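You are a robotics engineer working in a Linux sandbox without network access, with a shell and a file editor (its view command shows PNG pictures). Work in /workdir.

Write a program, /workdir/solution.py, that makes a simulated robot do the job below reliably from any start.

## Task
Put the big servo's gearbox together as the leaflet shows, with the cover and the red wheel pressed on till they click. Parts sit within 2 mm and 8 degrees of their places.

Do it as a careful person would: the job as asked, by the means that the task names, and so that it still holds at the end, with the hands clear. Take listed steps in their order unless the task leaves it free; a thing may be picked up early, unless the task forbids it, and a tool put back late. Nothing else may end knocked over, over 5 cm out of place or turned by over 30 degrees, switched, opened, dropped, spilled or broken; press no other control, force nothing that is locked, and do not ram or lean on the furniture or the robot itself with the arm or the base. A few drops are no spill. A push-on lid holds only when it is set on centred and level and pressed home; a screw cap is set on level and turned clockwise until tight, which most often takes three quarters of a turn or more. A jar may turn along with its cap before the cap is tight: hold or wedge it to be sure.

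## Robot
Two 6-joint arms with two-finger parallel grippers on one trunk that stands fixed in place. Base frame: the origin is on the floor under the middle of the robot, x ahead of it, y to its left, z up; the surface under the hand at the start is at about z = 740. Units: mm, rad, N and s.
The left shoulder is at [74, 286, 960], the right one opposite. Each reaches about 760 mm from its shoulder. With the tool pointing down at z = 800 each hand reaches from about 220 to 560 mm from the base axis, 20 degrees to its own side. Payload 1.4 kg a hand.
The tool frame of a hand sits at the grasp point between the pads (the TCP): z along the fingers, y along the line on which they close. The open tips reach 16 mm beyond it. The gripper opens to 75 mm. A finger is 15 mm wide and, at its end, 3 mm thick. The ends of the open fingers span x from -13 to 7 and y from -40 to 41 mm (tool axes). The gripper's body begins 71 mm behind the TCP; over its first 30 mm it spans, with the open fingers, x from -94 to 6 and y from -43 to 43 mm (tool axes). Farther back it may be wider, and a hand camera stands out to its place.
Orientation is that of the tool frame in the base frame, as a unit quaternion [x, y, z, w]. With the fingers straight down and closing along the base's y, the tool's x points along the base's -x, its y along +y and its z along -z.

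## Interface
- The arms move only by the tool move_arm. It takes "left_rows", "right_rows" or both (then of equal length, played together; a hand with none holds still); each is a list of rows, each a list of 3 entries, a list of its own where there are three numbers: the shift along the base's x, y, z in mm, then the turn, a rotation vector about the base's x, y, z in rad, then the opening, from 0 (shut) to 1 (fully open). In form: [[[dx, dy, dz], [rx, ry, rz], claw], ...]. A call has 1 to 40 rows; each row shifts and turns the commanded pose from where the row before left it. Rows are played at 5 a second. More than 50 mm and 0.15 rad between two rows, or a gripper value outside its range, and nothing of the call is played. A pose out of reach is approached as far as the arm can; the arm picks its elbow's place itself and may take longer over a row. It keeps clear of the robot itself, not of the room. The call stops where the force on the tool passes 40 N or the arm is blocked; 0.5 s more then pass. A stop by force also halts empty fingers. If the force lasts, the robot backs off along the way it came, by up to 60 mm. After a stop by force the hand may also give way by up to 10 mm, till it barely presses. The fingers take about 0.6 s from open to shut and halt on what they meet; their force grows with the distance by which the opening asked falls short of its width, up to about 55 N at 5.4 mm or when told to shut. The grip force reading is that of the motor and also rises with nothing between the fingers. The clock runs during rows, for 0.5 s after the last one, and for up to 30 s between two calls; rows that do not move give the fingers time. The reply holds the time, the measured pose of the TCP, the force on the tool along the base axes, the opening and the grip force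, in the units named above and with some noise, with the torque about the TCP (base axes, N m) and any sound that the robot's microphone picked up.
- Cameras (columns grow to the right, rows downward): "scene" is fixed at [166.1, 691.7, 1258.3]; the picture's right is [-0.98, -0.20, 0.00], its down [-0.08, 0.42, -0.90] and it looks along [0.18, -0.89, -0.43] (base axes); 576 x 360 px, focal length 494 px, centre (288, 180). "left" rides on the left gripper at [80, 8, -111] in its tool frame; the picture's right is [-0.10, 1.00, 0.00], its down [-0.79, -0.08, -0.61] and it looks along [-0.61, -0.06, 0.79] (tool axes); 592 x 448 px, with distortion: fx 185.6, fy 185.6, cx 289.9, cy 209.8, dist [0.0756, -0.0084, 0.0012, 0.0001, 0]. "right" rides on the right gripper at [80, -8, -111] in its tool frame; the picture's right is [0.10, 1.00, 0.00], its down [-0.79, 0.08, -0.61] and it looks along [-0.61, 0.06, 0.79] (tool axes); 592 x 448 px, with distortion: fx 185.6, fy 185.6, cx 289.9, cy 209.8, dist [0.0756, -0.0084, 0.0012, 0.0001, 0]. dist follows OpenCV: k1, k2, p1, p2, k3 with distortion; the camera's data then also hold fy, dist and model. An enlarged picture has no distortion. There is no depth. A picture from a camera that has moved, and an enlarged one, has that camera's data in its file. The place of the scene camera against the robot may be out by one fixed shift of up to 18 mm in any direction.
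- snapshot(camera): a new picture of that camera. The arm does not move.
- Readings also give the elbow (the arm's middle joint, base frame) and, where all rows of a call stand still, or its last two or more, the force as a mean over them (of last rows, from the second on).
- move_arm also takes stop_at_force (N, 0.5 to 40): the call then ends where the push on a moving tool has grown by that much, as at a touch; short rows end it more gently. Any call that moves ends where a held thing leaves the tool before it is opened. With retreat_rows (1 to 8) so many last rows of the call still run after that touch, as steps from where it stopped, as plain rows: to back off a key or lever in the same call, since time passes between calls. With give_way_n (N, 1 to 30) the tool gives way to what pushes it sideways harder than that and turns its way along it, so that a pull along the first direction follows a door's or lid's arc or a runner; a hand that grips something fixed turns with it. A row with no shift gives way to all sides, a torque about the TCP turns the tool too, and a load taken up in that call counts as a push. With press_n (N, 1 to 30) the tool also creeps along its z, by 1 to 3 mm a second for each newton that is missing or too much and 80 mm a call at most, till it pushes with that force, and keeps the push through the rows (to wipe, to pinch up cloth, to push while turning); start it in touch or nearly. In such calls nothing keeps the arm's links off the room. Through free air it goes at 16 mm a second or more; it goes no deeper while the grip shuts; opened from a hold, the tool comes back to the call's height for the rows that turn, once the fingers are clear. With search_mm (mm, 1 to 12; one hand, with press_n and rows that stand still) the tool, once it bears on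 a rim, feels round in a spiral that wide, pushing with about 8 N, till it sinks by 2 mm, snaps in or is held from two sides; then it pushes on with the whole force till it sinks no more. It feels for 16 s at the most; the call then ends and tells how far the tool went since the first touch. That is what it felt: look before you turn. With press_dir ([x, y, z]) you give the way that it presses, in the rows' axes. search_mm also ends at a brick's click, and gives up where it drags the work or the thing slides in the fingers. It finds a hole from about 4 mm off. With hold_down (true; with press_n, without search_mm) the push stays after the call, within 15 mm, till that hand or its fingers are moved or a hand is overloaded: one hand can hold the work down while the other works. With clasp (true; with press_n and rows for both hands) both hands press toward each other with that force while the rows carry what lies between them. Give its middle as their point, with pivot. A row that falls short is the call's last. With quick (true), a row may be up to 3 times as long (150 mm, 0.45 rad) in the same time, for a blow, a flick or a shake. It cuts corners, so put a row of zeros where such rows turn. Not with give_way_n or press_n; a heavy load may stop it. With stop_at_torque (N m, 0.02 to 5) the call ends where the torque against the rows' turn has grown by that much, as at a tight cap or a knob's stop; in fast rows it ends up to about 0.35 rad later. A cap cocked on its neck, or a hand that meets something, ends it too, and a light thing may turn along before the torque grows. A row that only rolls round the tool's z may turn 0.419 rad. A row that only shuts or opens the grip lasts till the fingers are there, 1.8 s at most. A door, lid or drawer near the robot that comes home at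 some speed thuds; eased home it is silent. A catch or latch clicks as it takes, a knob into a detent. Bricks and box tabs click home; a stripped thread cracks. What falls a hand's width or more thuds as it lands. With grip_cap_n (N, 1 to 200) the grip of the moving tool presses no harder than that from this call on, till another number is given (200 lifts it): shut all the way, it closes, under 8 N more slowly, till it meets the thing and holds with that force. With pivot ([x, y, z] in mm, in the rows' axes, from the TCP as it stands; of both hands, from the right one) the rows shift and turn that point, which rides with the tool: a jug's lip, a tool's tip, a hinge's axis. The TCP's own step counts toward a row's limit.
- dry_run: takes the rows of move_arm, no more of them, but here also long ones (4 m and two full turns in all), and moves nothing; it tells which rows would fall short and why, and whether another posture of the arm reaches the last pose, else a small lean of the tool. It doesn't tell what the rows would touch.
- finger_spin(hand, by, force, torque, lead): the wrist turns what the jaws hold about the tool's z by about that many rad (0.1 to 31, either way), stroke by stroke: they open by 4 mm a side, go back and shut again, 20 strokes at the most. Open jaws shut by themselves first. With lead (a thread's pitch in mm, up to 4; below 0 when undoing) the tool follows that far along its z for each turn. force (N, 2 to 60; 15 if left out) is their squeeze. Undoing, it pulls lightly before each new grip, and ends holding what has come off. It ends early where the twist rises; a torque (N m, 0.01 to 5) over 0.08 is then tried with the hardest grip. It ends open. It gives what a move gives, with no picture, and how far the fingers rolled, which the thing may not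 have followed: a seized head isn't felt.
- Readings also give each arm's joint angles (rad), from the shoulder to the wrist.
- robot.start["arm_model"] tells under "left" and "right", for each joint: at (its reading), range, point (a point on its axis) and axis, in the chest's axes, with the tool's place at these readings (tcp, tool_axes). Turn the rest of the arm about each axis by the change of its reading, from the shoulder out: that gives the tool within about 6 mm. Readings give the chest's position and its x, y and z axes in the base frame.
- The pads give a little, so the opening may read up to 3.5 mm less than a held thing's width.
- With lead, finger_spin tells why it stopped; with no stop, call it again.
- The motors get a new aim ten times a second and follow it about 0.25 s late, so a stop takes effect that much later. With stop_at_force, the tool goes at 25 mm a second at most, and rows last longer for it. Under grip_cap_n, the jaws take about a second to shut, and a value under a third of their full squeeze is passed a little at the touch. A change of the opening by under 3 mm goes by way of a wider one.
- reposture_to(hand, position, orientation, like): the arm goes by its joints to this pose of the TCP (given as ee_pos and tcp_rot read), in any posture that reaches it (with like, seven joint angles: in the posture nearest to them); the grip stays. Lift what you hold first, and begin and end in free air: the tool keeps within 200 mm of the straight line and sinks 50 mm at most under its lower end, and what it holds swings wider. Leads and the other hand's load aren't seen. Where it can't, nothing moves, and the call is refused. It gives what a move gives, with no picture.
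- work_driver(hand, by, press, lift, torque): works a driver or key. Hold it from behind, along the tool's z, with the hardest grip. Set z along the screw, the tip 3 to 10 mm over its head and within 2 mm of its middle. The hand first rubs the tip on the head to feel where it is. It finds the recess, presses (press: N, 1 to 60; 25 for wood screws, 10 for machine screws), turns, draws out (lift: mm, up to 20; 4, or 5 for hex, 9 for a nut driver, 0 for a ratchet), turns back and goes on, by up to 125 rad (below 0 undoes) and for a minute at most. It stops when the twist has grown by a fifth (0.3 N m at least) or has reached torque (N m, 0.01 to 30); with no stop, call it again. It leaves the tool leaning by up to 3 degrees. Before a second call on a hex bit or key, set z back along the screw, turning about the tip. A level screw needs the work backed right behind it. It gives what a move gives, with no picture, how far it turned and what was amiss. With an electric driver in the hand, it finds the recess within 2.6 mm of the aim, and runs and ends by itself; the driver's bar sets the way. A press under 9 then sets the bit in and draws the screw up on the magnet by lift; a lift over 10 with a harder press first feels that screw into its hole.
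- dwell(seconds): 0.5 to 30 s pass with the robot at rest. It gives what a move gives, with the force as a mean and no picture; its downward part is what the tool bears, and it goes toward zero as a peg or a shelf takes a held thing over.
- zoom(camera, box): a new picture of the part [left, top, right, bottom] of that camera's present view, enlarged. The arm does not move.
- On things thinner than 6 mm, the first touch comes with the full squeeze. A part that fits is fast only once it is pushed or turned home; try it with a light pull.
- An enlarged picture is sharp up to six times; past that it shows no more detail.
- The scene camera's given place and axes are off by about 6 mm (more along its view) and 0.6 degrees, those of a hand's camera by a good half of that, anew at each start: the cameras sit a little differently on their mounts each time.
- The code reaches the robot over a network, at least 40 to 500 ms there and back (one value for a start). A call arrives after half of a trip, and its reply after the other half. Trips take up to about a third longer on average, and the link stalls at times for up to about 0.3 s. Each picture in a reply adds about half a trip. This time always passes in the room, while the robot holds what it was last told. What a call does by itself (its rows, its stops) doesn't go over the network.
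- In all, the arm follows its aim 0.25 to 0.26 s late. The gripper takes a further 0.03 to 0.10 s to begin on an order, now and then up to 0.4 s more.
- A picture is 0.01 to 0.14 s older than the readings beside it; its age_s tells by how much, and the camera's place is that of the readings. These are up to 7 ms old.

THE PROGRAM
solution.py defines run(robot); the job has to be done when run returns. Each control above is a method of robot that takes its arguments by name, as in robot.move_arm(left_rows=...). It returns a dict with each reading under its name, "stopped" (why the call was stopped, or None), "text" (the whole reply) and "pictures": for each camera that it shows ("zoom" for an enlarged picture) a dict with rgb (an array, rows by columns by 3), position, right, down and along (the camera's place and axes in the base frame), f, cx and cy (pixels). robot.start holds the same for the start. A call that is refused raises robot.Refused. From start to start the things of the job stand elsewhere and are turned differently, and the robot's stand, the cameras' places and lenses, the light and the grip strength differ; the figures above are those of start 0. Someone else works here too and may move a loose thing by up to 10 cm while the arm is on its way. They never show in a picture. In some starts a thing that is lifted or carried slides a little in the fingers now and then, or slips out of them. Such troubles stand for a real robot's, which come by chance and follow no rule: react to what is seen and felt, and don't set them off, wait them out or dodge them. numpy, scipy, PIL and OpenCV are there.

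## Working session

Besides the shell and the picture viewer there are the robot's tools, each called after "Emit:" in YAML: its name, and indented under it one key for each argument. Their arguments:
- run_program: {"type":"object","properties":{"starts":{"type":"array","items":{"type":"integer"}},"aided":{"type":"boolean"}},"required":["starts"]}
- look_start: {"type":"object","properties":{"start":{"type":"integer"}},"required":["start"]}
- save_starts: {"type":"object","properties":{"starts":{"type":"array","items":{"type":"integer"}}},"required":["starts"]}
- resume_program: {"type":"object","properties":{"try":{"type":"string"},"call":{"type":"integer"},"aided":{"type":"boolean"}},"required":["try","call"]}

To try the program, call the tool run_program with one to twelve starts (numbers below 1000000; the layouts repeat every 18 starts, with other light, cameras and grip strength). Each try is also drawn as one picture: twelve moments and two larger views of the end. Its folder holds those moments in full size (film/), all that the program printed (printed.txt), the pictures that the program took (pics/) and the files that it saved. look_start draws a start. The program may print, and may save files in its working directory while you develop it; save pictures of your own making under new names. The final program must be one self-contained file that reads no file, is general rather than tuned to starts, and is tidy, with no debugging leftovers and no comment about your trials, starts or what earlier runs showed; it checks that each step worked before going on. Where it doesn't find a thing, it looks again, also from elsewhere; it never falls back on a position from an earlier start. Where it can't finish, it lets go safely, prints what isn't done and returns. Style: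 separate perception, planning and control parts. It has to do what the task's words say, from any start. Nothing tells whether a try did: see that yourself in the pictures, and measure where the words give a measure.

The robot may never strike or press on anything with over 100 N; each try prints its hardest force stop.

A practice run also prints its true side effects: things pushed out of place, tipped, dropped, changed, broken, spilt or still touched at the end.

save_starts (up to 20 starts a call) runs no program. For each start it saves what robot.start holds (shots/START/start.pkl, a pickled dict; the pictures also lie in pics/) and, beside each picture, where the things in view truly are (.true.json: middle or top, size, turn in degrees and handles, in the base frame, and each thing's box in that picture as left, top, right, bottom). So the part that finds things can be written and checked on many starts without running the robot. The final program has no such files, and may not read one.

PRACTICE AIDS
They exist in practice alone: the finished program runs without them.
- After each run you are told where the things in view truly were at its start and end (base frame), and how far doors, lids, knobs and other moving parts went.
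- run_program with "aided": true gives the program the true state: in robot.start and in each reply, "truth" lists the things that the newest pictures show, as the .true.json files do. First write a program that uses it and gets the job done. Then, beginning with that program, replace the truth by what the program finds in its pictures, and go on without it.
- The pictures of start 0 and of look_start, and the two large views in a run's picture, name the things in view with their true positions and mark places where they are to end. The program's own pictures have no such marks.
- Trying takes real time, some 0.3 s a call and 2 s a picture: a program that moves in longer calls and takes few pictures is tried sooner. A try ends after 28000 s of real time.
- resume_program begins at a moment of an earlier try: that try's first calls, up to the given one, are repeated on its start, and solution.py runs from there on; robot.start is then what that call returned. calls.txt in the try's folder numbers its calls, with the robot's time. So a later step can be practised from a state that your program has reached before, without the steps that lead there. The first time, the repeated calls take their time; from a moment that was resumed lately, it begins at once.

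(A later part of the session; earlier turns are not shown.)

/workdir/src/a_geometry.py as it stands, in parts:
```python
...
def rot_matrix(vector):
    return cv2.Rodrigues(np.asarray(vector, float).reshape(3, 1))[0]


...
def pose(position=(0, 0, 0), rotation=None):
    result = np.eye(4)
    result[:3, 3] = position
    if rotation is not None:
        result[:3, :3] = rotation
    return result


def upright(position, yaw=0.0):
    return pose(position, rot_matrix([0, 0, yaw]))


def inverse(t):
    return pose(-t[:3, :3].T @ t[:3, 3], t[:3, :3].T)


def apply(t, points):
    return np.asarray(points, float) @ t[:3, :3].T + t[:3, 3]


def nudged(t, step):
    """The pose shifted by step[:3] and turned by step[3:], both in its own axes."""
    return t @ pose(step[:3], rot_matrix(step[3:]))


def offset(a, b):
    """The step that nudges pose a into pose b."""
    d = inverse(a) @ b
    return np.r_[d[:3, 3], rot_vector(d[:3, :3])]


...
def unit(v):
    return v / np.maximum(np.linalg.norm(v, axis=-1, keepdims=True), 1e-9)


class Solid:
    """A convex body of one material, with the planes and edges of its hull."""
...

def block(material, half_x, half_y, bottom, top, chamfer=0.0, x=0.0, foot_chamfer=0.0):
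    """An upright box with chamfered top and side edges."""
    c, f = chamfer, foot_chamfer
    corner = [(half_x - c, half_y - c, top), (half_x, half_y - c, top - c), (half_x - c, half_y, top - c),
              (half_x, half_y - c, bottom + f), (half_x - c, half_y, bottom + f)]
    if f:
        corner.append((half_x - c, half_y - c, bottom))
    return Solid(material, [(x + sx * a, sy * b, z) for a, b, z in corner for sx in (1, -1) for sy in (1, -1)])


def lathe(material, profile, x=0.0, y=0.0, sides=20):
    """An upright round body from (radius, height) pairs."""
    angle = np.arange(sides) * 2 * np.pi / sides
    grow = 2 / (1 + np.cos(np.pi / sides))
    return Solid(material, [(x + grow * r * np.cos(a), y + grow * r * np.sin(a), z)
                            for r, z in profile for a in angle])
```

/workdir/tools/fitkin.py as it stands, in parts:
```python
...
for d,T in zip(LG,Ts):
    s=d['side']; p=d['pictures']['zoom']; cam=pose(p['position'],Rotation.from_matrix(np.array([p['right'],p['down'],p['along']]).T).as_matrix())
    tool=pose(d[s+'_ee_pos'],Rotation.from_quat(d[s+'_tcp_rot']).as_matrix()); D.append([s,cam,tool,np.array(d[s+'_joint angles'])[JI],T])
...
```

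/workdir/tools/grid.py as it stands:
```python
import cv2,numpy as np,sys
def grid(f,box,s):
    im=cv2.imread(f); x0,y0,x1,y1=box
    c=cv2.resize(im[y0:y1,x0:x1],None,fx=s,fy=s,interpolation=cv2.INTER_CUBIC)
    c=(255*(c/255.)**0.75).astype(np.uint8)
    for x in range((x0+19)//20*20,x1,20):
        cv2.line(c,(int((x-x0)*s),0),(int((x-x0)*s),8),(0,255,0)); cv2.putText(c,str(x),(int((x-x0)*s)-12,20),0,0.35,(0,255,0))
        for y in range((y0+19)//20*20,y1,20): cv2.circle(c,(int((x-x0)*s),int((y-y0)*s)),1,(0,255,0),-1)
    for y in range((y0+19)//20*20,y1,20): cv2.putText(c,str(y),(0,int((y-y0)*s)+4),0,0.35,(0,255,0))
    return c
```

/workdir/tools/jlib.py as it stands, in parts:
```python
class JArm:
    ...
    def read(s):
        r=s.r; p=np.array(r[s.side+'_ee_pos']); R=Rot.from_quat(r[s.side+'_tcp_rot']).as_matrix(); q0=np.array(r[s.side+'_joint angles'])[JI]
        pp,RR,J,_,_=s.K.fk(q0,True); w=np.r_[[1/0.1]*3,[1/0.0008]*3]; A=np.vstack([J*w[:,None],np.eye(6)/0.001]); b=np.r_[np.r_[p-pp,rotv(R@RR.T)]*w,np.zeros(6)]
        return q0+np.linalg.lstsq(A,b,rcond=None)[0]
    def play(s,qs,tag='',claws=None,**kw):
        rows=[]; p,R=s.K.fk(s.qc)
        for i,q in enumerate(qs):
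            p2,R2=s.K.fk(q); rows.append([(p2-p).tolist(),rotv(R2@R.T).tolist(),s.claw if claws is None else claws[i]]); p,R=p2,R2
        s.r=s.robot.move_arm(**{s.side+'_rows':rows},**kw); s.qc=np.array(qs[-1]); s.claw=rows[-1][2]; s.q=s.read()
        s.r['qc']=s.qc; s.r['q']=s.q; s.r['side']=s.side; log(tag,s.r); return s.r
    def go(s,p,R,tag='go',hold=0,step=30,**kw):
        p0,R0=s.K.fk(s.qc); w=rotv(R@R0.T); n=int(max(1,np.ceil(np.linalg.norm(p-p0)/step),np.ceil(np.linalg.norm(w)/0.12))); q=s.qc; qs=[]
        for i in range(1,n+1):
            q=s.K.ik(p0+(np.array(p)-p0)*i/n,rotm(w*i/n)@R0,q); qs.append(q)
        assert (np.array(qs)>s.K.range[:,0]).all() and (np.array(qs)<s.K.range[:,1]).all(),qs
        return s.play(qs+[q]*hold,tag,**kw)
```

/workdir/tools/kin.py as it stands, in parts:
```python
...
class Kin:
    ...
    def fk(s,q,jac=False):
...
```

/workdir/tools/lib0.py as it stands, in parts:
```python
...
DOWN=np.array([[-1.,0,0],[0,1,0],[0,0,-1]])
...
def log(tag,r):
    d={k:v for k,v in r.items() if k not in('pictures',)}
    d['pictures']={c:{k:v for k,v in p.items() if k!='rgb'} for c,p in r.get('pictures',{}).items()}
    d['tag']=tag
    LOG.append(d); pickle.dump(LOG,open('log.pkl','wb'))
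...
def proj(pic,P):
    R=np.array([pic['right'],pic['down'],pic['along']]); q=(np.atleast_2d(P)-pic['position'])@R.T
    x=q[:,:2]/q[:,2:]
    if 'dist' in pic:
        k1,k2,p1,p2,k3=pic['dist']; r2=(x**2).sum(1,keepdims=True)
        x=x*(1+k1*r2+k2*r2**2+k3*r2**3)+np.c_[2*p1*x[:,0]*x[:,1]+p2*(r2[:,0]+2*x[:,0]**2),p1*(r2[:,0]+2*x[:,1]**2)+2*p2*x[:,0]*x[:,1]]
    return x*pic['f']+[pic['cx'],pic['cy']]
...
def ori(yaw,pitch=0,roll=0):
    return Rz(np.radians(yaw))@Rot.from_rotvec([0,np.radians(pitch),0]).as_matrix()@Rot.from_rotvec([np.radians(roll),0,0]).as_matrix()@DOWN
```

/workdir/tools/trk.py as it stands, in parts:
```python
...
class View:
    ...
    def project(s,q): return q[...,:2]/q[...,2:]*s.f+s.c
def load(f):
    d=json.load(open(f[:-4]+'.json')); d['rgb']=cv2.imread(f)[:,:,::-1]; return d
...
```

View /workdir/view/a.png

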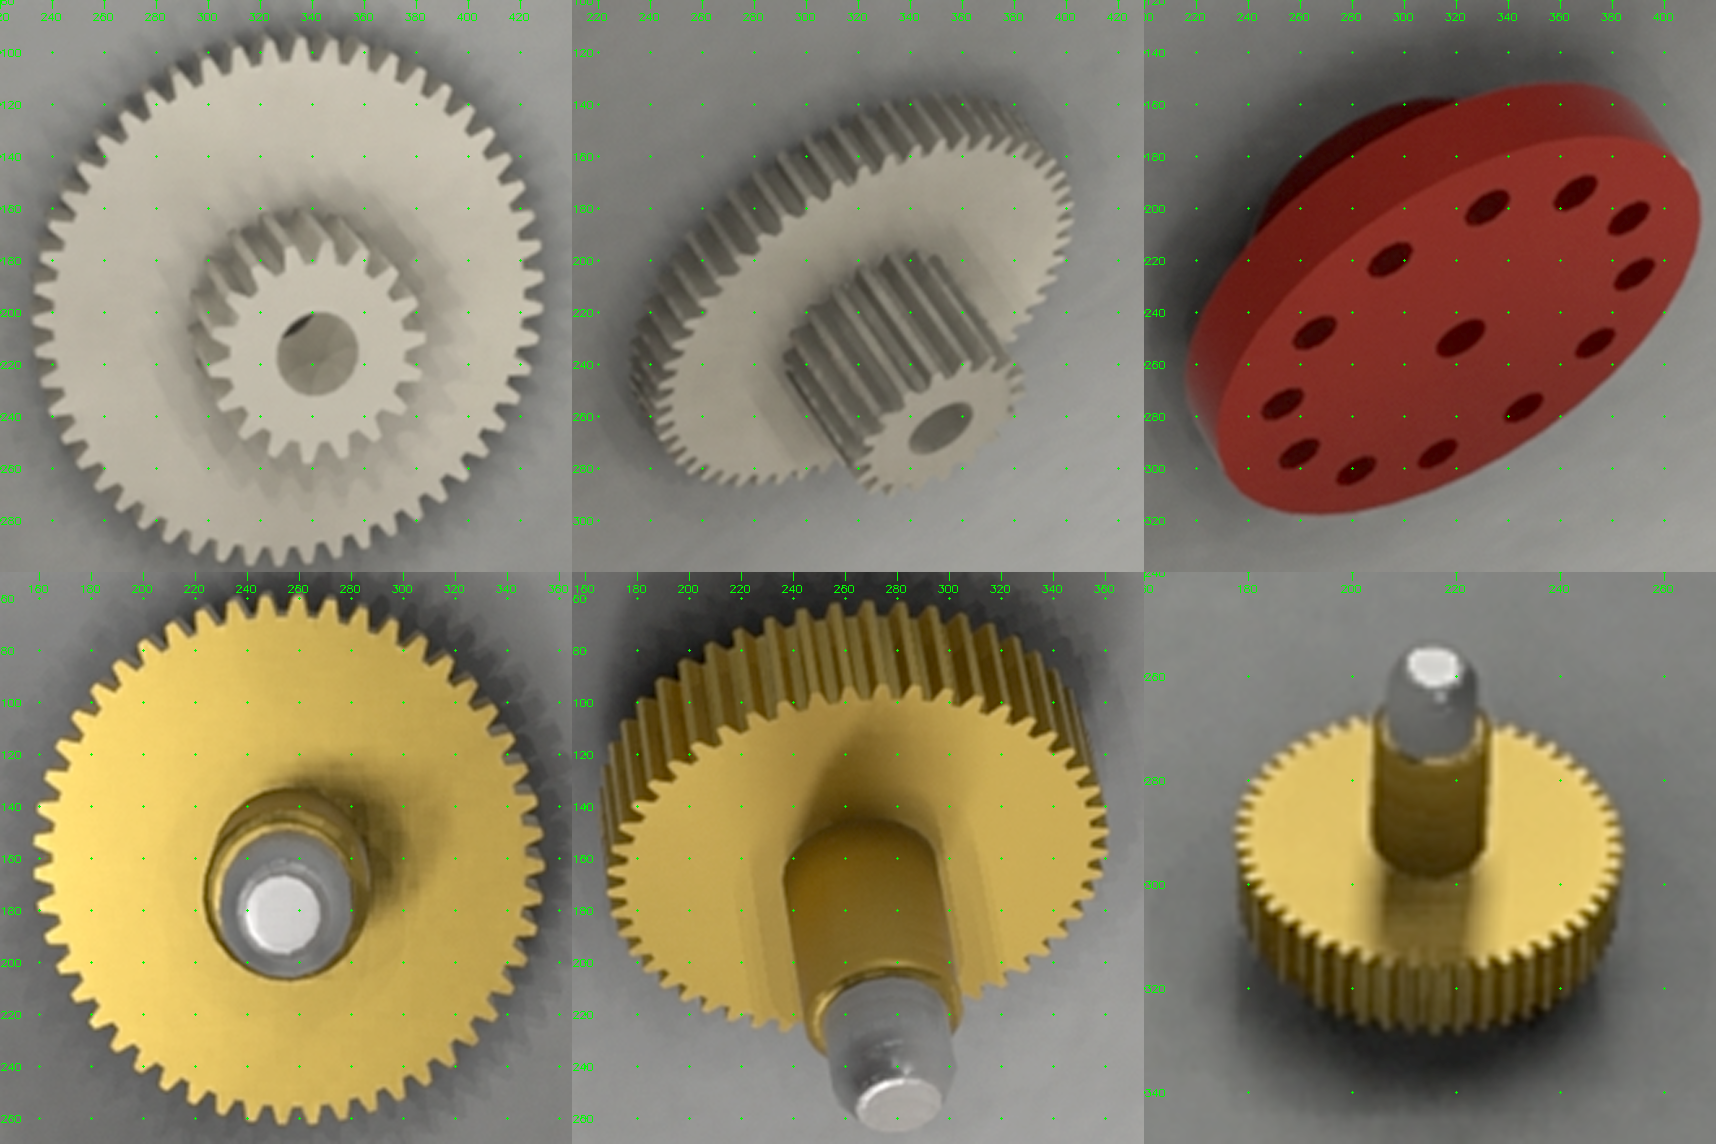

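```bash
cd /workdir; python3 - <<'E'
s=open('src/a_geometry.py').read()
s=s.replace('''def block(material''','''class Cog(Solid):
    """A toothed disc. Its outline is the edge of its top face, tooth by tooth."""

    def __init__(self, material, teeth, root, tip, bottom, top, foot=0.66, crown=0.30):
        super().__init__(material, ring([(tip - 0.2, bottom), (tip - 0.2, top)], 24))
        self.teeth = teeth
        angle = (np.arange(teeth)[:, None] + np.array([-foot, -crown, crown, foot]) / 2).ravel() * 2 * np.pi / teeth
        radius = np.tile([root, tip, tip, root], teeth)
        self.rim = np.c_[radius * np.cos(angle), radius * np.sin(angle), np.full(len(angle), top)]

    def outline(self, eye, spacing):
        following = np.roll(self.rim, -1, 0)
        return (self.rim + following) / 2, unit(np.cross(following - self.rim, [0, 0, 1]))


def ring(profile, sides, x=0.0, y=0.0):
    angle = np.arange(sides) * 2 * np.pi / sides
    grow = 2 / (1 + np.cos(np.pi / sides))
    return [(x + grow * r * np.cos(a), y + grow * r * np.sin(a), z) for r, z in profile for a in angle]


def block(material''')
s=s[:s.index('    angle = np.arange(sides) * 2 * np.pi / sides\n    grow = 2 / (1 + np.cos(np.pi / sides))\n    return Solid')]+'    return Solid(material, ring(profile, sides, x, y))\n'
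open('src/a_geometry.py','w').write(s)
E
cat > tools/lab_parts.py <<'E'
import sys; sys.path.insert(0,'tools')
from trk import *
from scipy.optimize import least_squares
np.set_printoptions(precision=2,suppress=True,linewidth=200)
P='runs/005_start0/pics/%s_zoom.png'
def px(pts,box,ox,oy,s=2.6): return (np.array(pts,float)-[ox,oy])/s+box-0.5
def fit(views,circles,x0,fixed,pos):
    names=list(x0)
    def res(x):
        g={**dict(zip(names,x)),**fixed}; out=[]
        for i,(n,L) in enumerate(views):
            v=V[i]; T=nudged(inverse(v.read)@upright(pos),np.r_[x[len(names)+5*i:][:5],0]); out.append(x[len(names)+5*i+3:][:2]*10)
            for c,uv in L.items():
                r,z=g[circles[c][0]],g[circles[c][1]]
                a=np.linspace(0,2*np.pi,3000); q=v.project(apply(T,np.c_[r*np.cos(a),r*np.sin(a),a*0+z])); ctr=q.mean(0)
                for u in uv:
                    k=np.argmax(unit(q-ctr)@unit(u-ctr)); t=unit(q[(k+1)%2999]-q[k-1]); out.append([(u-q[k])@[t[1],-t[0]]])
        return np.concatenate(out)
    V=[View(load(P%n)) for n,L in views]; st=[]
    for v,(n,L) in zip(V,views):
        c=list(L)[0]; T=inverse(v.read)@upright(pos); q=apply(T,[0,0,5]); u=L[c].mean(0); w=np.r_[(u-v.c)/v.f,1]*q[2]-q; st+=list(T[:3,:3].T@w)+[0,0]
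    r=least_squares(res,np.r_[list(x0.values()),st],diff_step=1e-4,x_scale='jac'); print(dict(zip(names,r.x.round(2).tolist())),np.std(r.fun)); print(r.x[len(names):].reshape(-1,5))
    Ts=[nudged(inverse(v.read)@upright(pos),np.r_[r.x[len(names)+5*i:][:5],0]) for i,v in enumerate(V)]
    return V,Ts,{**dict(zip(names,r.x)),**fixed}
def teeth(v,T,r,z):
    a=np.arange(1024)*2*np.pi/1024; q=v.project(apply(T,np.c_[r*np.cos(a),r*np.sin(a),a*0+z])).astype(np.float32)
    p=cv2.remap(v.ch[0],q[:,:1],q[:,1:],1).ravel(); F=np.abs(np.fft.rfft(p)); print('teeth',np.argsort(-F[8:])[:3]+8)
a=lambda p:px(p,[220,80],0,0); b=lambda p:px(p,[210,100],572,0)
V,Ts,g=fit([('047',dict(D=a([(300,38),(470,110),(543,278),(470,465),(280,566),(105,505),(34,322),(105,142)]),P=a([(327,240),(427,337),(306,465),(205,368)]),H=a([(318,312),(359,352),(316,396),(277,354)]))),
 ('052',dict(D=b([(1000,138),(1072,210),(1030,312),(745,487),(655,410),(715,270),(850,168)]),P=b([(1022,385),(975,460),(880,494),(858,462),(915,385),(995,355)]),H=b([(972,412),(912,450),(932,418),(950,440)]),B=b([(930,94),(770,150),(655,275)])))],
 dict(D=('R','zd'),P=('rp','H'),H=('rh','H'),B=('R','z0')),dict(zd=3.5,rp=5,H=12,rh=1.9),dict(R=12.5,z0=0),[366,-244,740])
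teeth(V[0],Ts[0],12,g['zd']); teeth(V[0],Ts[0],g['rp']-.5,g['H'])
a=lambda p:px(p,[145,50],0,572); b=lambda p:px(p,[155,50],572,572)
V,Ts,g=fit([('059',dict(D=a([(300,596),(470,672),(545,868),(465,1055),(280,1124),(105,1040),(33,870),(105,680)]),T=a([(282,876),(320,914),(282,953),(244,914)]),S=a([(293,789),(250,803),(338,808)]),U=a([(204,890),(371,895),(287,980)]))),
 ('064',dict(D=b([(880,685),(1040,728),(1108,850),(1040,958),(760,1025),(645,960),(607,875),(700,728)]),T=b([(857,1106),(941,1104),(898,1078),(900,1132)]),B=b([(870,600),(1020,645),(690,660),(615,750)]),S=b([(860,818),(785,865),(933,850)]),U=b([(880,965),(805,1020),(963,1005)])))],
 dict(D=('R','zd'),T=('rt','H'),B=('R','z0'),S=('rs','zd'),U=('rs','zs')),dict(zd=10,rt=2.4,z0=4,rs=4,zs=19),dict(R=13.5,H=27),[247,86,740])
teeth(V[0],Ts[0],13,g['zd'])
c=lambda p:px(p,[200,120],1144,0)
V,Ts,g=fit([('042',dict(D=c([(1610,136),(1700,215),(1610,365),(1450,480),(1320,514),(1217,435),(1280,295),(1450,170)]),B=c([(1555,82),(1400,130),(1250,245),(1195,330)]),U=c([(1430,98),(1340,128),(1275,195)]),H=c([(1487,208),(1575,192),(1629,218),(1634,274),(1595,343),(1523,408),(1437,454),(1356,471),(1299,454),(1282,404),(1315,333),(1390,259)])))],
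 dict(D=('R','H'),B=('R','z0'),U=('ru','zz'),H=('rh','H')),dict(z0=7,ru=9,rh=11),dict(R=15,H=11,zz=0),[459,-116,740])
E
python3 tools/lab_parts.py
```

```text
{'zd': 3.26, 'rp': 5.09, 'H': 11.46, 'rh': 1.88} 0.9393908940452692
[[-2.78  4.28 10.57  0.   -0.01]
 [-6.64  1.96  9.05  0.   -0.04]]
teeth [52 53 51]
teeth [18 19 36]
{'zd': 11.1, 'rt': 1.96, 'z0': 5.77, 'rs': 4.11, 'zs': 21.13} 1.0252813312094982
[[ -9.9    4.93  10.34  -0.01   0.06]
 [-10.23   5.59  -0.14  -0.04   0.07]]
teeth [ 50  51 150]
{'z0': 7.14, 'ru': 7.15, 'rh': 11.05} 0.8125867756349215
[[-6.04 -1.33  4.25  0.02 -0.02]]
```

```bash
cd /workdir; cat tools/lib0.py tools/kin.py tools/jlib.py > solution.py; cat >> solution.py <<'E'
def run(robot):
    L=JArm(robot,'left'); A=JArm(robot,'right')
    A.go([300,-280,950],DOWN)
    L.go([330,170,820],ori(0))
    A.go([260,-170,800],ori(0))
    for a in(L,A):
      for c in (1,0.66,0.4,0.14,0):
        a.claw=c; a.play([a.qc]*6,'claw')
        print(a.side,c,a.r[a.side+'_grip_width'],a.r[a.side+'_grasp_force'])
        log('fz',robot.zoom(camera=a.side,box=[290-100,200-75,290+100,200+75]))
        if c in(1,0.14): log('fs',robot.snapshot(camera=a.side))
    sc=robot.start['pictures']['scene']
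    for yaw in(0,-90):
        L.claw=0.0 if yaw==0 else 0.4; L.go([300,220,880],ori(yaw),hold=3)
        u,v=proj(sc,L.K.fk(L.q)[0]+[15,0,45])[0]
        log('sc',robot.zoom(camera='scene',box=[u-112,v-70,u+112,v+70]))
E
```

```text
(no output)
```

Emit:
run_program:
  starts: [0]
  aided: true

```text
start 0: the program ran to its end; ended at 46 s after 31 calls; force stops 0; side effects: none; picture: runs/009_start0/film.png
truly, at the start (base frame, mm): nylon gear middle [366.0, -244.0, 746.0], turned -35.0 degrees; output gear middle [247.0, 86.0, 753.0], turned -68.0 degrees; gear cover middle [244.0, -28.0, 751.0], turned 28.0 degrees; servo wheel middle [459.0, -116.0, 745.0], turned -132.0 degrees; new propeller middle [345.0, -350.0, 746.0], turned 0.0 degrees; spinner nut middle [280.0, -415.0, 755.0], turned -90.0 degrees; cracked propeller middle [215.0, -490.0, 746.0], turned -90.0 degrees; leaflet middle [659.0, -6.0, 873.0], turned -103.0 degrees
truly, at the end (base frame, mm): nylon gear middle [366.0, -244.0, 746.0], turned -35.0 degrees; output gear middle [247.0, 86.0, 753.0], turned -68.0 degrees; gear cover middle [244.0, -28.0, 751.0], turned 28.0 degrees; servo wheel middle [459.0, -116.0, 745.0], turned -132.0 degrees; new propeller middle [345.0, -350.0, 746.0], turned 0.0 degrees; spinner nut middle [280.0, -415.0, 755.0], turned -90.0 degrees; cracked propeller middle [215.0, -490.0, 746.0], turned -90.0 degrees; leaflet middle [659.0, -6.0, 873.0], turned -103.0 degrees
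left 1 75.0 0.1
left 0.66 49.9 0.0
left 0.4 30.1 0.0
left 0.14 10.9 0.0
left 0 0.0 42.2
right 1 74.8 0.0
right 0.66 49.9 0.0
right 0.4 30.3 0.0
right 0.14 11.2 0.0
right 0 0.0 42.4
```

```bash
cd /workdir; ls runs/009_start0/pics | grep png | tr '\n' ' '; python3 - <<'E'
import sys,glob; sys.path.insert(0,'tools')
from grid import *
f=sorted(glob.glob('runs/009_start0/pics/*zoom.png'))
g=lambda x,b=(0,0,592,448):grid(x,b,1)
s=[np.pad(cv2.imread(x),((0,88),(0,16),(0,0))) for x in f[-2:]]
s=[(255*(x/255.)**0.6).astype(np.uint8) for x in s]
cv2.imwrite('view/a.png',np.vstack([np.hstack([g(f[5]),g(f[7]),g(f[8])]),np.hstack([g(f[9])]+s)]))
E
```

```text
000_left.png 000_right.png 000_scene.png 006_zoom.png 007_left.png 010_zoom.png 012_zoom.png 015_zoom.png 016_left.png 018_zoom.png 021_zoom.png 022_right.png 024_zoom.png 027_zoom.png 029_zoom.png 030_right.png 033_zoom.png 035_zoom.png 038_zoom.png 
```

View /workdir/view/a.png

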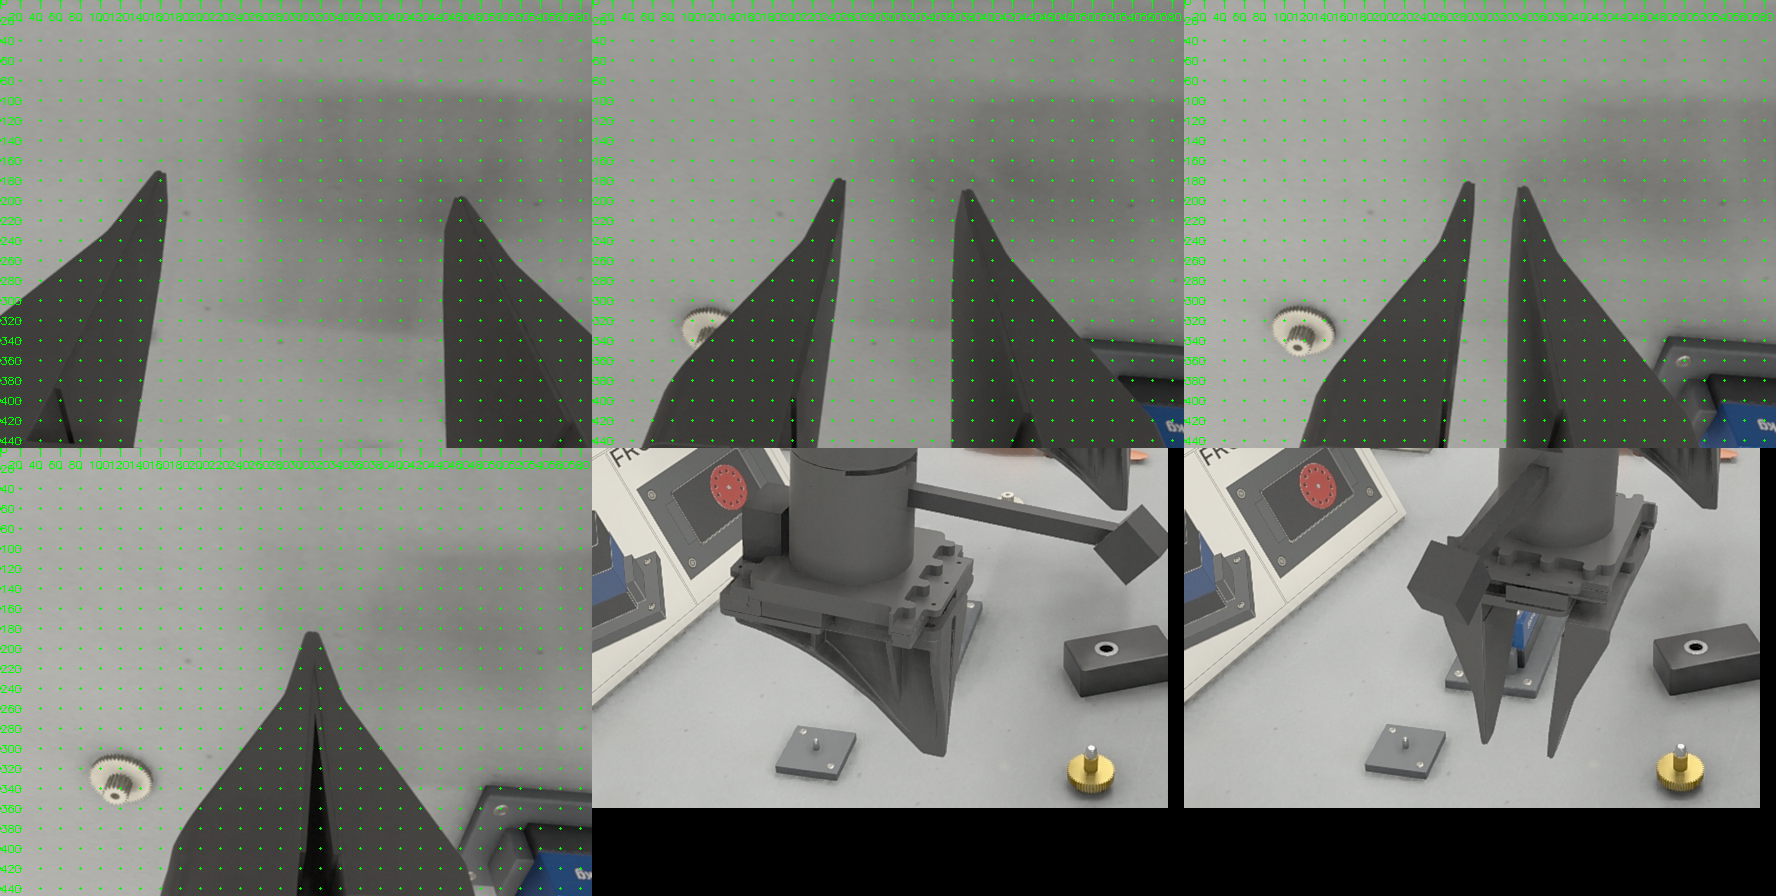

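```bash
cd /workdir; cat > src/b_tracker.py <<'E'


# ======================================================================================
# Perception: fitting the outline of a model to an enlarged picture
# ======================================================================================

CHANNELS = {"light": (1 / 3, 1 / 3, 1 / 3), "blue": (-1, 0, 1), "brass": (0.6, 0.4, -1), "red": (1, -0.5, -0.5)}
LIGHTER = {("screw", "plate"), ("ring", "cover"), ("nylon", "bench"), ("nylon", "plate"), ("nylon", "case")}
DARKER = {("plate", "bench"), ("cover", "bench"), ("cover", "deck"), ("cover", "nylon"), ("finger", "bench"),
          ("pin", "deck"), ("hole", "ring"), ("bore", "nylon")}
CHANNEL_NAMES = list(CHANNELS)


def contrast(inside, outside):
    """The channel and the sign of the step between two materials, or None if it is unreliable."""
    if outside == "finger":
        return None
    if (inside, outside) == ("hole", "red"):
        return CHANNEL_NAMES.index("red"), -1
    for colour in ("blue", "red", "brass"):
        if (inside == colour) != (outside == colour):
            return CHANNEL_NAMES.index(colour), 1 if inside == colour else -1
    if (inside, outside) in LIGHTER:
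        return 0, 1
    return (0, -1) if (inside, outside) in DARKER else None


class Picture:
    """A picture with its lens. camera is the pose that the robot reports for it."""

    def __init__(self, data):
        self.rgb = np.asarray(data["rgb"], np.float32)
        self.size = np.array(self.rgb.shape[1::-1])
        self.focal = float(data["f"])
        self.centre = np.array([data["cx"], data["cy"]]) - 0.5
        self.distortion = np.array(data.get("dist", np.zeros(5)), float)
        axes = np.array([data["right"], data["down"], data["along"]]).T
        self.camera = pose(data["position"], Rotation.from_matrix(axes).as_matrix())
        self._planes = {}

    def project(self, points):
        """The pixels of points that are given in the camera's axes."""
        flat = points[..., :2] / np.maximum(points[..., 2:], 1e-3)
        if self.distortion.any():
            r2 = np.minimum(np.sum(flat ** 2, -1, keepdims=True), 5.0)
            flat = flat * (1 + self.distortion[0] * r2 + self.distortion[1] * r2 ** 2)
        return flat * self.focal + self.centre

    def plane(self, channel, blur=0.8):
        if (channel, blur) not in self._planes:
            mixed = self.rgb @ np.array(CHANNELS[CHANNEL_NAMES[channel]], np.float32)
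            self._planes[channel, blur] = cv2.GaussianBlur(mixed, (0, 0), blur)
        return self._planes[channel, blur]

    def sample(self, channel, pixels, blur=0.8):
        pixels = np.asarray(pixels, np.float32)
        return cv2.remap(self.plane(channel, blur), pixels[..., 0], pixels[..., 1], cv2.INTER_CUBIC,
                         borderMode=cv2.BORDER_REPLICATE)


class Edges:
    """The outline points of a model that a picture should show, with the contrast due at each."""

    def __init__(self, picture, solids, place, others=(), spacing=1.5):
        self.picture = picture
        eye = inverse(place)[:3, 3]
        outlines = [solid.outline(eye, spacing) for solid in solids]
        points, outward = (np.vstack(part) for part in zip(*outlines))
        owner = np.repeat(np.arange(len(solids)), [len(p) for p, _ in outlines])
        bodies = [(solid, place) for solid in solids] + list(others)
        materials = [solid.material for solid, _ in bodies] + ["bench"]
        shifts = np.array([-0.1, -0.6, 0.1, 0.6, 1.6])
        rays = apply(place, (points + shifts[:, None, None] * outward).reshape(-1, 3))
        depth = [solid.hit(inverse(t)[:3, 3], rays @ t[:3, :3]) for solid, t in bodies]
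        depth = np.array(depth + [np.full(len(rays), 1e6)]).reshape(len(materials), len(shifts), -1)
        toothed = np.array([isinstance(solid, Cog) for solid in solids])[owner]
        depth[owner[toothed], :, toothed] = np.array([0.999, 0.999, np.inf, np.inf, np.inf])
        first = depth.argmin(0)
        near_finger = (np.array(materials)[first] == "finger") & (np.array(materials)[owner] != "finger")
        rule = np.zeros((len(points), 2), int)
        for k in np.flatnonzero((first[0] == owner) & ~near_finger.any(0)):
            inside, deeper, outside, farther = (materials[i] for i in first[:4, k])
            if toothed[k]:
                rule[k] = (0, 1) if first[1, k] == owner[k] and inside == "nylon" else (0, 0)
                rule[k] = (CHANNEL_NAMES.index("brass"), 1) if first[1, k] == owner[k] and inside == "brass" else rule[k]
            elif inside == deeper and contrast(inside, outside) == contrast(inside, farther):
                rule[k] = contrast(inside, outside) or (0, 0)
        pixels = picture.project(apply(place, points))
        keep = (rule[:, 1] != 0) & (pixels > 4).all(1) & (pixels < picture.size - 5).all(1)
        self.points, self.outward, self.owner, self.toothed = points[keep], outward[keep], owner[keep], toothed[keep]
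        self.channel, self.sign = rule[keep].T

    def __len__(self):
        return len(self.points)

    def seen(self, place):
        """The pixels of the points and the outward normals there."""
        pixels = self.picture.project(apply(place, self.points))
        return pixels, unit(self.picture.project(apply(place, self.points + 0.01 * self.outward)) - pixels)

    def search(self, place, reach, blur=0.8):
        """The strongest fitting step across each point: its pixel, the normal and its strength."""
        pixels, normals = self.seen(place)
        steps = np.arange(-reach - 1, reach + 1.01, 0.5)
        line = pixels[:, None] + normals[:, None] * steps[:, None]
        profile = np.zeros(line.shape[:2], np.float32)
        for channel in np.unique(self.channel):
            profile[self.channel == channel] = self.picture.sample(channel, line[self.channel == channel], blur)
        slope, steps = (profile[:, :-2] - profile[:, 2:]) * self.sign[:, None], steps[1:-1]
        row = np.arange(len(self))
        k = (slope * (1 - 0.4 * (steps / reach) ** 2))[:, 1:-1].argmax(1) + 1
        for _ in range(2):
            k = np.clip(k + (slope[row, k + 1] > slope[row, k]) - (slope[row, k - 1] > slope[row, k]), 1, len(steps) - 2)
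        before, peak, after = slope[row, k - 1], slope[row, k], slope[row, k + 1]
        at = steps[k] + 0.5 * np.clip(0.5 * (before - after) / np.minimum(before - 2 * peak + after, -1e-6), -1, 1)
        return pixels + normals * at[:, None], normals, np.where((peak >= before) & (peak >= after), peak, 0)

    def jacobian(self, place, normals):
        """How far each point moves along its normal for a nudge of the model."""
        q = apply(place, self.points)
        pull = np.c_[normals, -np.sum(normals * q[:, :2], 1) / q[:, 2]] * self.picture.focal / q[:, 2:]
        pull = pull @ place[:3, :3]
        return np.c_[pull, np.cross(self.points, pull)]

    def best_shift(self, place, reach, blur):
        """The model moved across the view to where its outline fits best, and the score there."""
        pixels, normals = self.seen(place)
        span = 2 * reach + 1
        score = np.zeros((span, span), np.float32)
        for channel in np.unique(self.channel):
            plane = self.picture.plane(channel, blur)
            slope = np.array([cv2.Sobel(plane, -1, 1, 0), cv2.Sobel(plane, -1, 0, 1)]) / 8
            slope = np.pad(slope / np.sqrt(np.sum(slope ** 2, 0) + (7 / blur) ** 2), ((0, 0), (reach, reach), (reach, reach)))
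            mine = self.channel == channel
            for (u, v), (a, b) in zip(pixels[mine].round().astype(int), normals[mine] * self.sign[mine, None]):
                score -= a * slope[0, v:v + span, u:u + span] + b * slope[1, v:v + span, u:u + span]
        v, u = np.unravel_index(score.argmax(), score.shape)
        scale = apply(place, self.points)[:, 2].mean() / self.picture.focal
        return pose([(u - reach) * scale, (v - reach) * scale, 0]) @ place, score.max() / len(self)


class Fit:
    """A model's pose in the camera's axes, the share of its outline found there and its weight matrix."""

    def __init__(self, place, share=0.0, weight=None, count=0):
        self.place, self.share, self.count = place, share, count
        self.weight = np.zeros((6, 6)) if weight is None else weight


def refine(picture, solids, place, others, spread, reaches, anchor=None, blur=0.8, spacing=1.5):
    """Moves a model onto the nearest edges, held to the anchor pose by the given standard deviations."""
    anchor = place if anchor is None else anchor
    prior = np.diag(1 / np.square(spread))
    fit = Fit(place)
    for reach in reaches:
        edges = Edges(picture, solids, place, others, spacing)
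        if len(edges) < 12:
            return Fit(place)
        target, normals, strength = edges.search(place, reach, blur)
        found = strength > 1.6 / blur
        for round_ in range(4):
            miss = np.sum((target - picture.project(apply(place, edges.points))) * normals, 1)
            jacobian = edges.jacobian(place, normals)
            scale = max(reach / (2 + 1.5 * round_), 0.6)
            weighted = jacobian.T * found / (1 + (miss / scale) ** 2) ** 2 / (2 * scale) ** 2
            step = np.linalg.solve(weighted @ jacobian + prior, weighted @ miss + prior @ offset(place, anchor))
            place = nudged(place, step)
        fit = Fit(place, np.mean(found & (np.abs(miss) < 1.2)), weighted @ jacobian, len(edges))
    return fit
E
cat > tools/dev.py <<'E'
import glob,json,pickle,sys
for _f in sorted(glob.glob('/workdir/src/[a-y]_*.py')): exec(compile(open(_f).read(),_f,'exec'))
np.set_printoptions(precision=2,suppress=True,linewidth=220)
def loadpic(f):
    d=json.load(open(f[:-4]+'.json')); d['rgb']=cv2.imread(f)[:,:,::-1]; return Picture(d)
def draw(pic,items,s=2,crop=None):
    im=cv2.resize((255*(pic.rgb/255)**0.8).astype(np.uint8)[:,:,::-1],None,fx=s,fy=s,interpolation=cv2.INTER_CUBIC); U=[]
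    for k,(S,T,O) in enumerate(items):
        E=Edges(pic,S,T,O); uv=E.seen(T)[0]; U.append(uv)
        for u in uv: cv2.circle(im,tuple(((u+.5)*s-.5).round().astype(int)),1,[(0,255,0),(255,0,255),(0,255,255)][k%3],-1)
    if crop:
        c=(np.vstack(U).mean(0)*s).astype(int); im=np.pad(im,((crop,crop),(crop,crop),(0,0)))[c[1]:c[1]+2*crop,c[0]:c[0]+2*crop]
    return im
def tile(ims,cols,out='/workdir/view/a.png'):
    h=max(i.shape[0] for i in ims); w=max(i.shape[1] for i in ims)
    ims=[np.pad(i,((0,h-i.shape[0]),(0,w-i.shape[1]),(0,0))) for i in ims]; ims+=[ims[0]*0]*(-len(ims)%cols)
    cv2.imwrite(out,np.vstack([np.hstack(ims[i:i+cols]) for i in range(0,len(ims),cols)]))
def dpoints(E,S,S2,eye):
    dP=np.zeros((len(E),3))
    for o in np.unique(E.owner):
        m=E.owner==o; A,B=S[o],S2[o]
        if isinstance(A,Cog):
            a=A.outline(eye,1)[0]; b=B.outline(eye,1)[0]; k=np.linalg.norm(E.points[m][:,None]-a,axis=2).argmin(1); dP[m]=(b-a)[k]; continue
        if np.allclose(A.points,B.points): continue
        a=A.points[A.ends[:,0]]; b=A.points[A.ends[:,1]]; P=E.points[m][:,None]
        t=np.clip(((P-a)*(b-a)).sum(2)/((b-a)**2).sum(1),0,1); e=np.linalg.norm(a+t[...,None]*(b-a)-P,axis=2).argmin(1); t=t[np.arange(len(e)),e][:,None]
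        D=B.points-A.points; dP[m]=D[A.ends[e,0]]*(1-t)+D[A.ends[e,1]]*t
    return dP
def bundle(make,G,free,views,its=8,reach=lambda i:3,sg=1.0,spread=(30,30,30,.1,.1,.1)):
    """views: dicts with pic, T, group (shared pose), arg, others, anchor"""
    G0=dict(G); groups=sorted({v['group'] for v in views}); n=len(free)
    for it in range(its):
        H=np.zeros((n+6*len(groups),)*2); b=np.zeros(len(H)); H[:n,:n]=np.eye(n)/sg**2; b[:n]=np.array([G0[k]-G[k] for k in free])/sg**2*0.1; st=[]; cache={}
        for gi,g in enumerate(groups):
            v=[v for v in views if v['group']==g][0]; W=np.diag(1/np.square(v.get('spread',spread))); sl=slice(n+6*gi,n+6*gi+6); H[sl,sl]+=W; b[sl]+=W@offset(v['T'],v.setdefault('anchor',v['T']))
        for v in views:
            a=v.get('arg'); 
            if a not in cache: cache[a]=(make(G,a),[make({**G,k:G[k]+0.01},a) for k in free])
            S,Sd=cache[a]; T=v['T']; E=Edges(v['pic'],S,T,v.get('others',()),v.get('spacing',1.0)); L=reach(it); tg,nn,s=E.search(T,L)
            r=((tg-E.seen(T)[0])*nn).sum(1); Jp=E.jacobian(T,nn); J=np.zeros((len(E),len(H))); gi=groups.index(v['group']); J[:,n+6*gi:n+6*gi+6]=Jp
            for j in range(n): J[:,j]=(Jp[:,:3]*dpoints(E,S,Sd[j],inverse(T)[:3,3])).sum(1)/0.01
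            sc=max(L/3,0.7); w=(s>2)/(1+(r/sc)**2)**2/sc**2*0.25; H+=J.T@(J*w[:,None]); b+=J.T@(w*r); st.append((np.median(np.abs(r[s>2])),np.mean((s>2)&(np.abs(r)<1.2))))
        d=np.linalg.solve(H,b)
        for k,x in zip(free,d): G[k]=float(G[k]+x)
        for v in views: gi=groups.index(v['group']); v['T']=nudged(v['T'],d[n+6*gi:n+6*gi+6])
    print({k:round(x,2) for k,x in G.items()}); print(np.array(st).T); return G
E
cat > tools/ba_finger.py <<'E'
exec(open('/workdir/tools/dev.py').read())
def nominal(side):
    s=1 if side=='left' else -1
    R=np.array([[-0.0975*s,0.9952,0],[-0.7872,-0.077*s,-0.6119],[-0.609,-0.0597*s,0.791]]).T
    return pose([80,8*s,-111],Rotation.from_matrix(R).as_matrix())
G=dict(f0=4.5,b0=-5,o0=2.2,i0=0, z1=-4,f1=6,b1=-19,o1=7,i1=0.8,p1=6, z2=-35,f2=6.5,b2=-45,o2=21,i2=2.5,p2=10, f3=6.5,b3=-90,o3=22,i3=4)
def make(g,w):
    sec=[(16,g['f0'],g['b0'],g['i0'],g['o0'],g['o0'],0),(g['z1'],g['f1'],g['b1'],g['i1'],g['o1'],g['p1'],0.5),(g['z2'],g['f2'],g['b2'],g['i2'],g['o2'],g['p2'],1.5),(-62,g['f3'],g['b3'],g['i3'],g['o3'],g['o3'],3)]
    out=[]
    for s in(1,-1):
        for A,B in zip(sec,sec[1:]):
            out.append(Solid('finger',[(x,s*(w/2+y),z) for z,f,b,i,o,p,ib in(A,B) for x,y in((f,i),(f,o),(b,p),(b,g['k']*ib))]))
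    return out
G['k']=1.0
f=sorted(glob.glob('runs/009_start0/pics/*zoom.png')); W=[75,49.9,30.1,10.9,0,74.8,49.9,30.3,11.2,0]; views=[]
for i in range(10):
    side='left' if i<5 else 'right'; views.append(dict(pic=loadpic(f[i]),T=inverse(nominal(side)),group=side,arg=W[i],spread=(2,2,2,.004,.004,.004)))
for side in('left','right'):
    v=[v for v in views if v['group']==side]; T,sc=Edges(v[2]['pic'],make(G,v[2]['arg']),v[2]['T']).best_shift(v[2]['T'],30,3)
    for x in v: x['anchor']=x['T']; x['T']=T
L=[d for d in pickle.load(open('runs/009_start0/log.pkl','rb'))]
for k,(i,w) in enumerate(zip([i for i,d in enumerate(L) if d['tag']=='sc'],(0.01,30))):
    d=L[i-1]; pic=loadpic(f[10+k]); T=inverse(pic.camera)@pose(d['left_ee_pos'],Rotation.from_quat(d['left_tcp_rot']).as_matrix())@pose(rotation=rot_matrix([0,0,0]))
    T,sc=Edges(pic,make(G,w),T).best_shift(T,60,3); views.append(dict(pic=pic,T=T,group='s%d'%k,arg=w,spread=(15,15,15,.06,.06,.06)))
G=bundle(make,G,[k for k in G if k not in('f3',)],views,its=24,reach=lambda i:[14,14,14,14,10,10,10,8,8,8,6,6,6,5,5][i] if i<15 else 3,sg=2)
for v in views[:10:5]: print(offset(v['anchor'],v['T'])*[1,1,1,1000,1000,1000])
tile([draw(views[i]['pic'],[(make(G,views[i]['arg']),views[i]['T'],())],1) for i in(0,2,8,9,10,11)],3)
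E
time python3 tools/ba_finger.py
```

```text
{'f0': 4.46, 'b0': -8.33, 'o0': 2.8, 'i0': -0.1, 'z1': -11.28, 'f1': 4.69, 'b1': -32.23, 'o1': 7.52, 'i1': 0.44, 'p1': 3.17, 'z2': -46.29, 'f2': 4.46, 'b2': -59.66, 'o2': 22.28, 'i2': 2.3, 'p2': 16.62, 'f3': 6.5, 'b3': -90.06, 'o3': 23.91, 'i3': 3.11, 'k': 1.74}
[[0.17 0.23 0.22 0.39 0.92 0.26 0.21 0.47 0.18 1.42 0.38 0.43]
 [0.98 0.94 0.88 0.9  0.13 0.98 0.95 0.82 0.91 0.06 0.5  0.46]]
[-1.01  0.59  2.29  1.11 -0.38 -3.81]
[ 2.05  3.43 -1.95 -6.55  0.28 -4.38]
real	0m42.094s
user	0m44.196s
sys	0m0.476s
```

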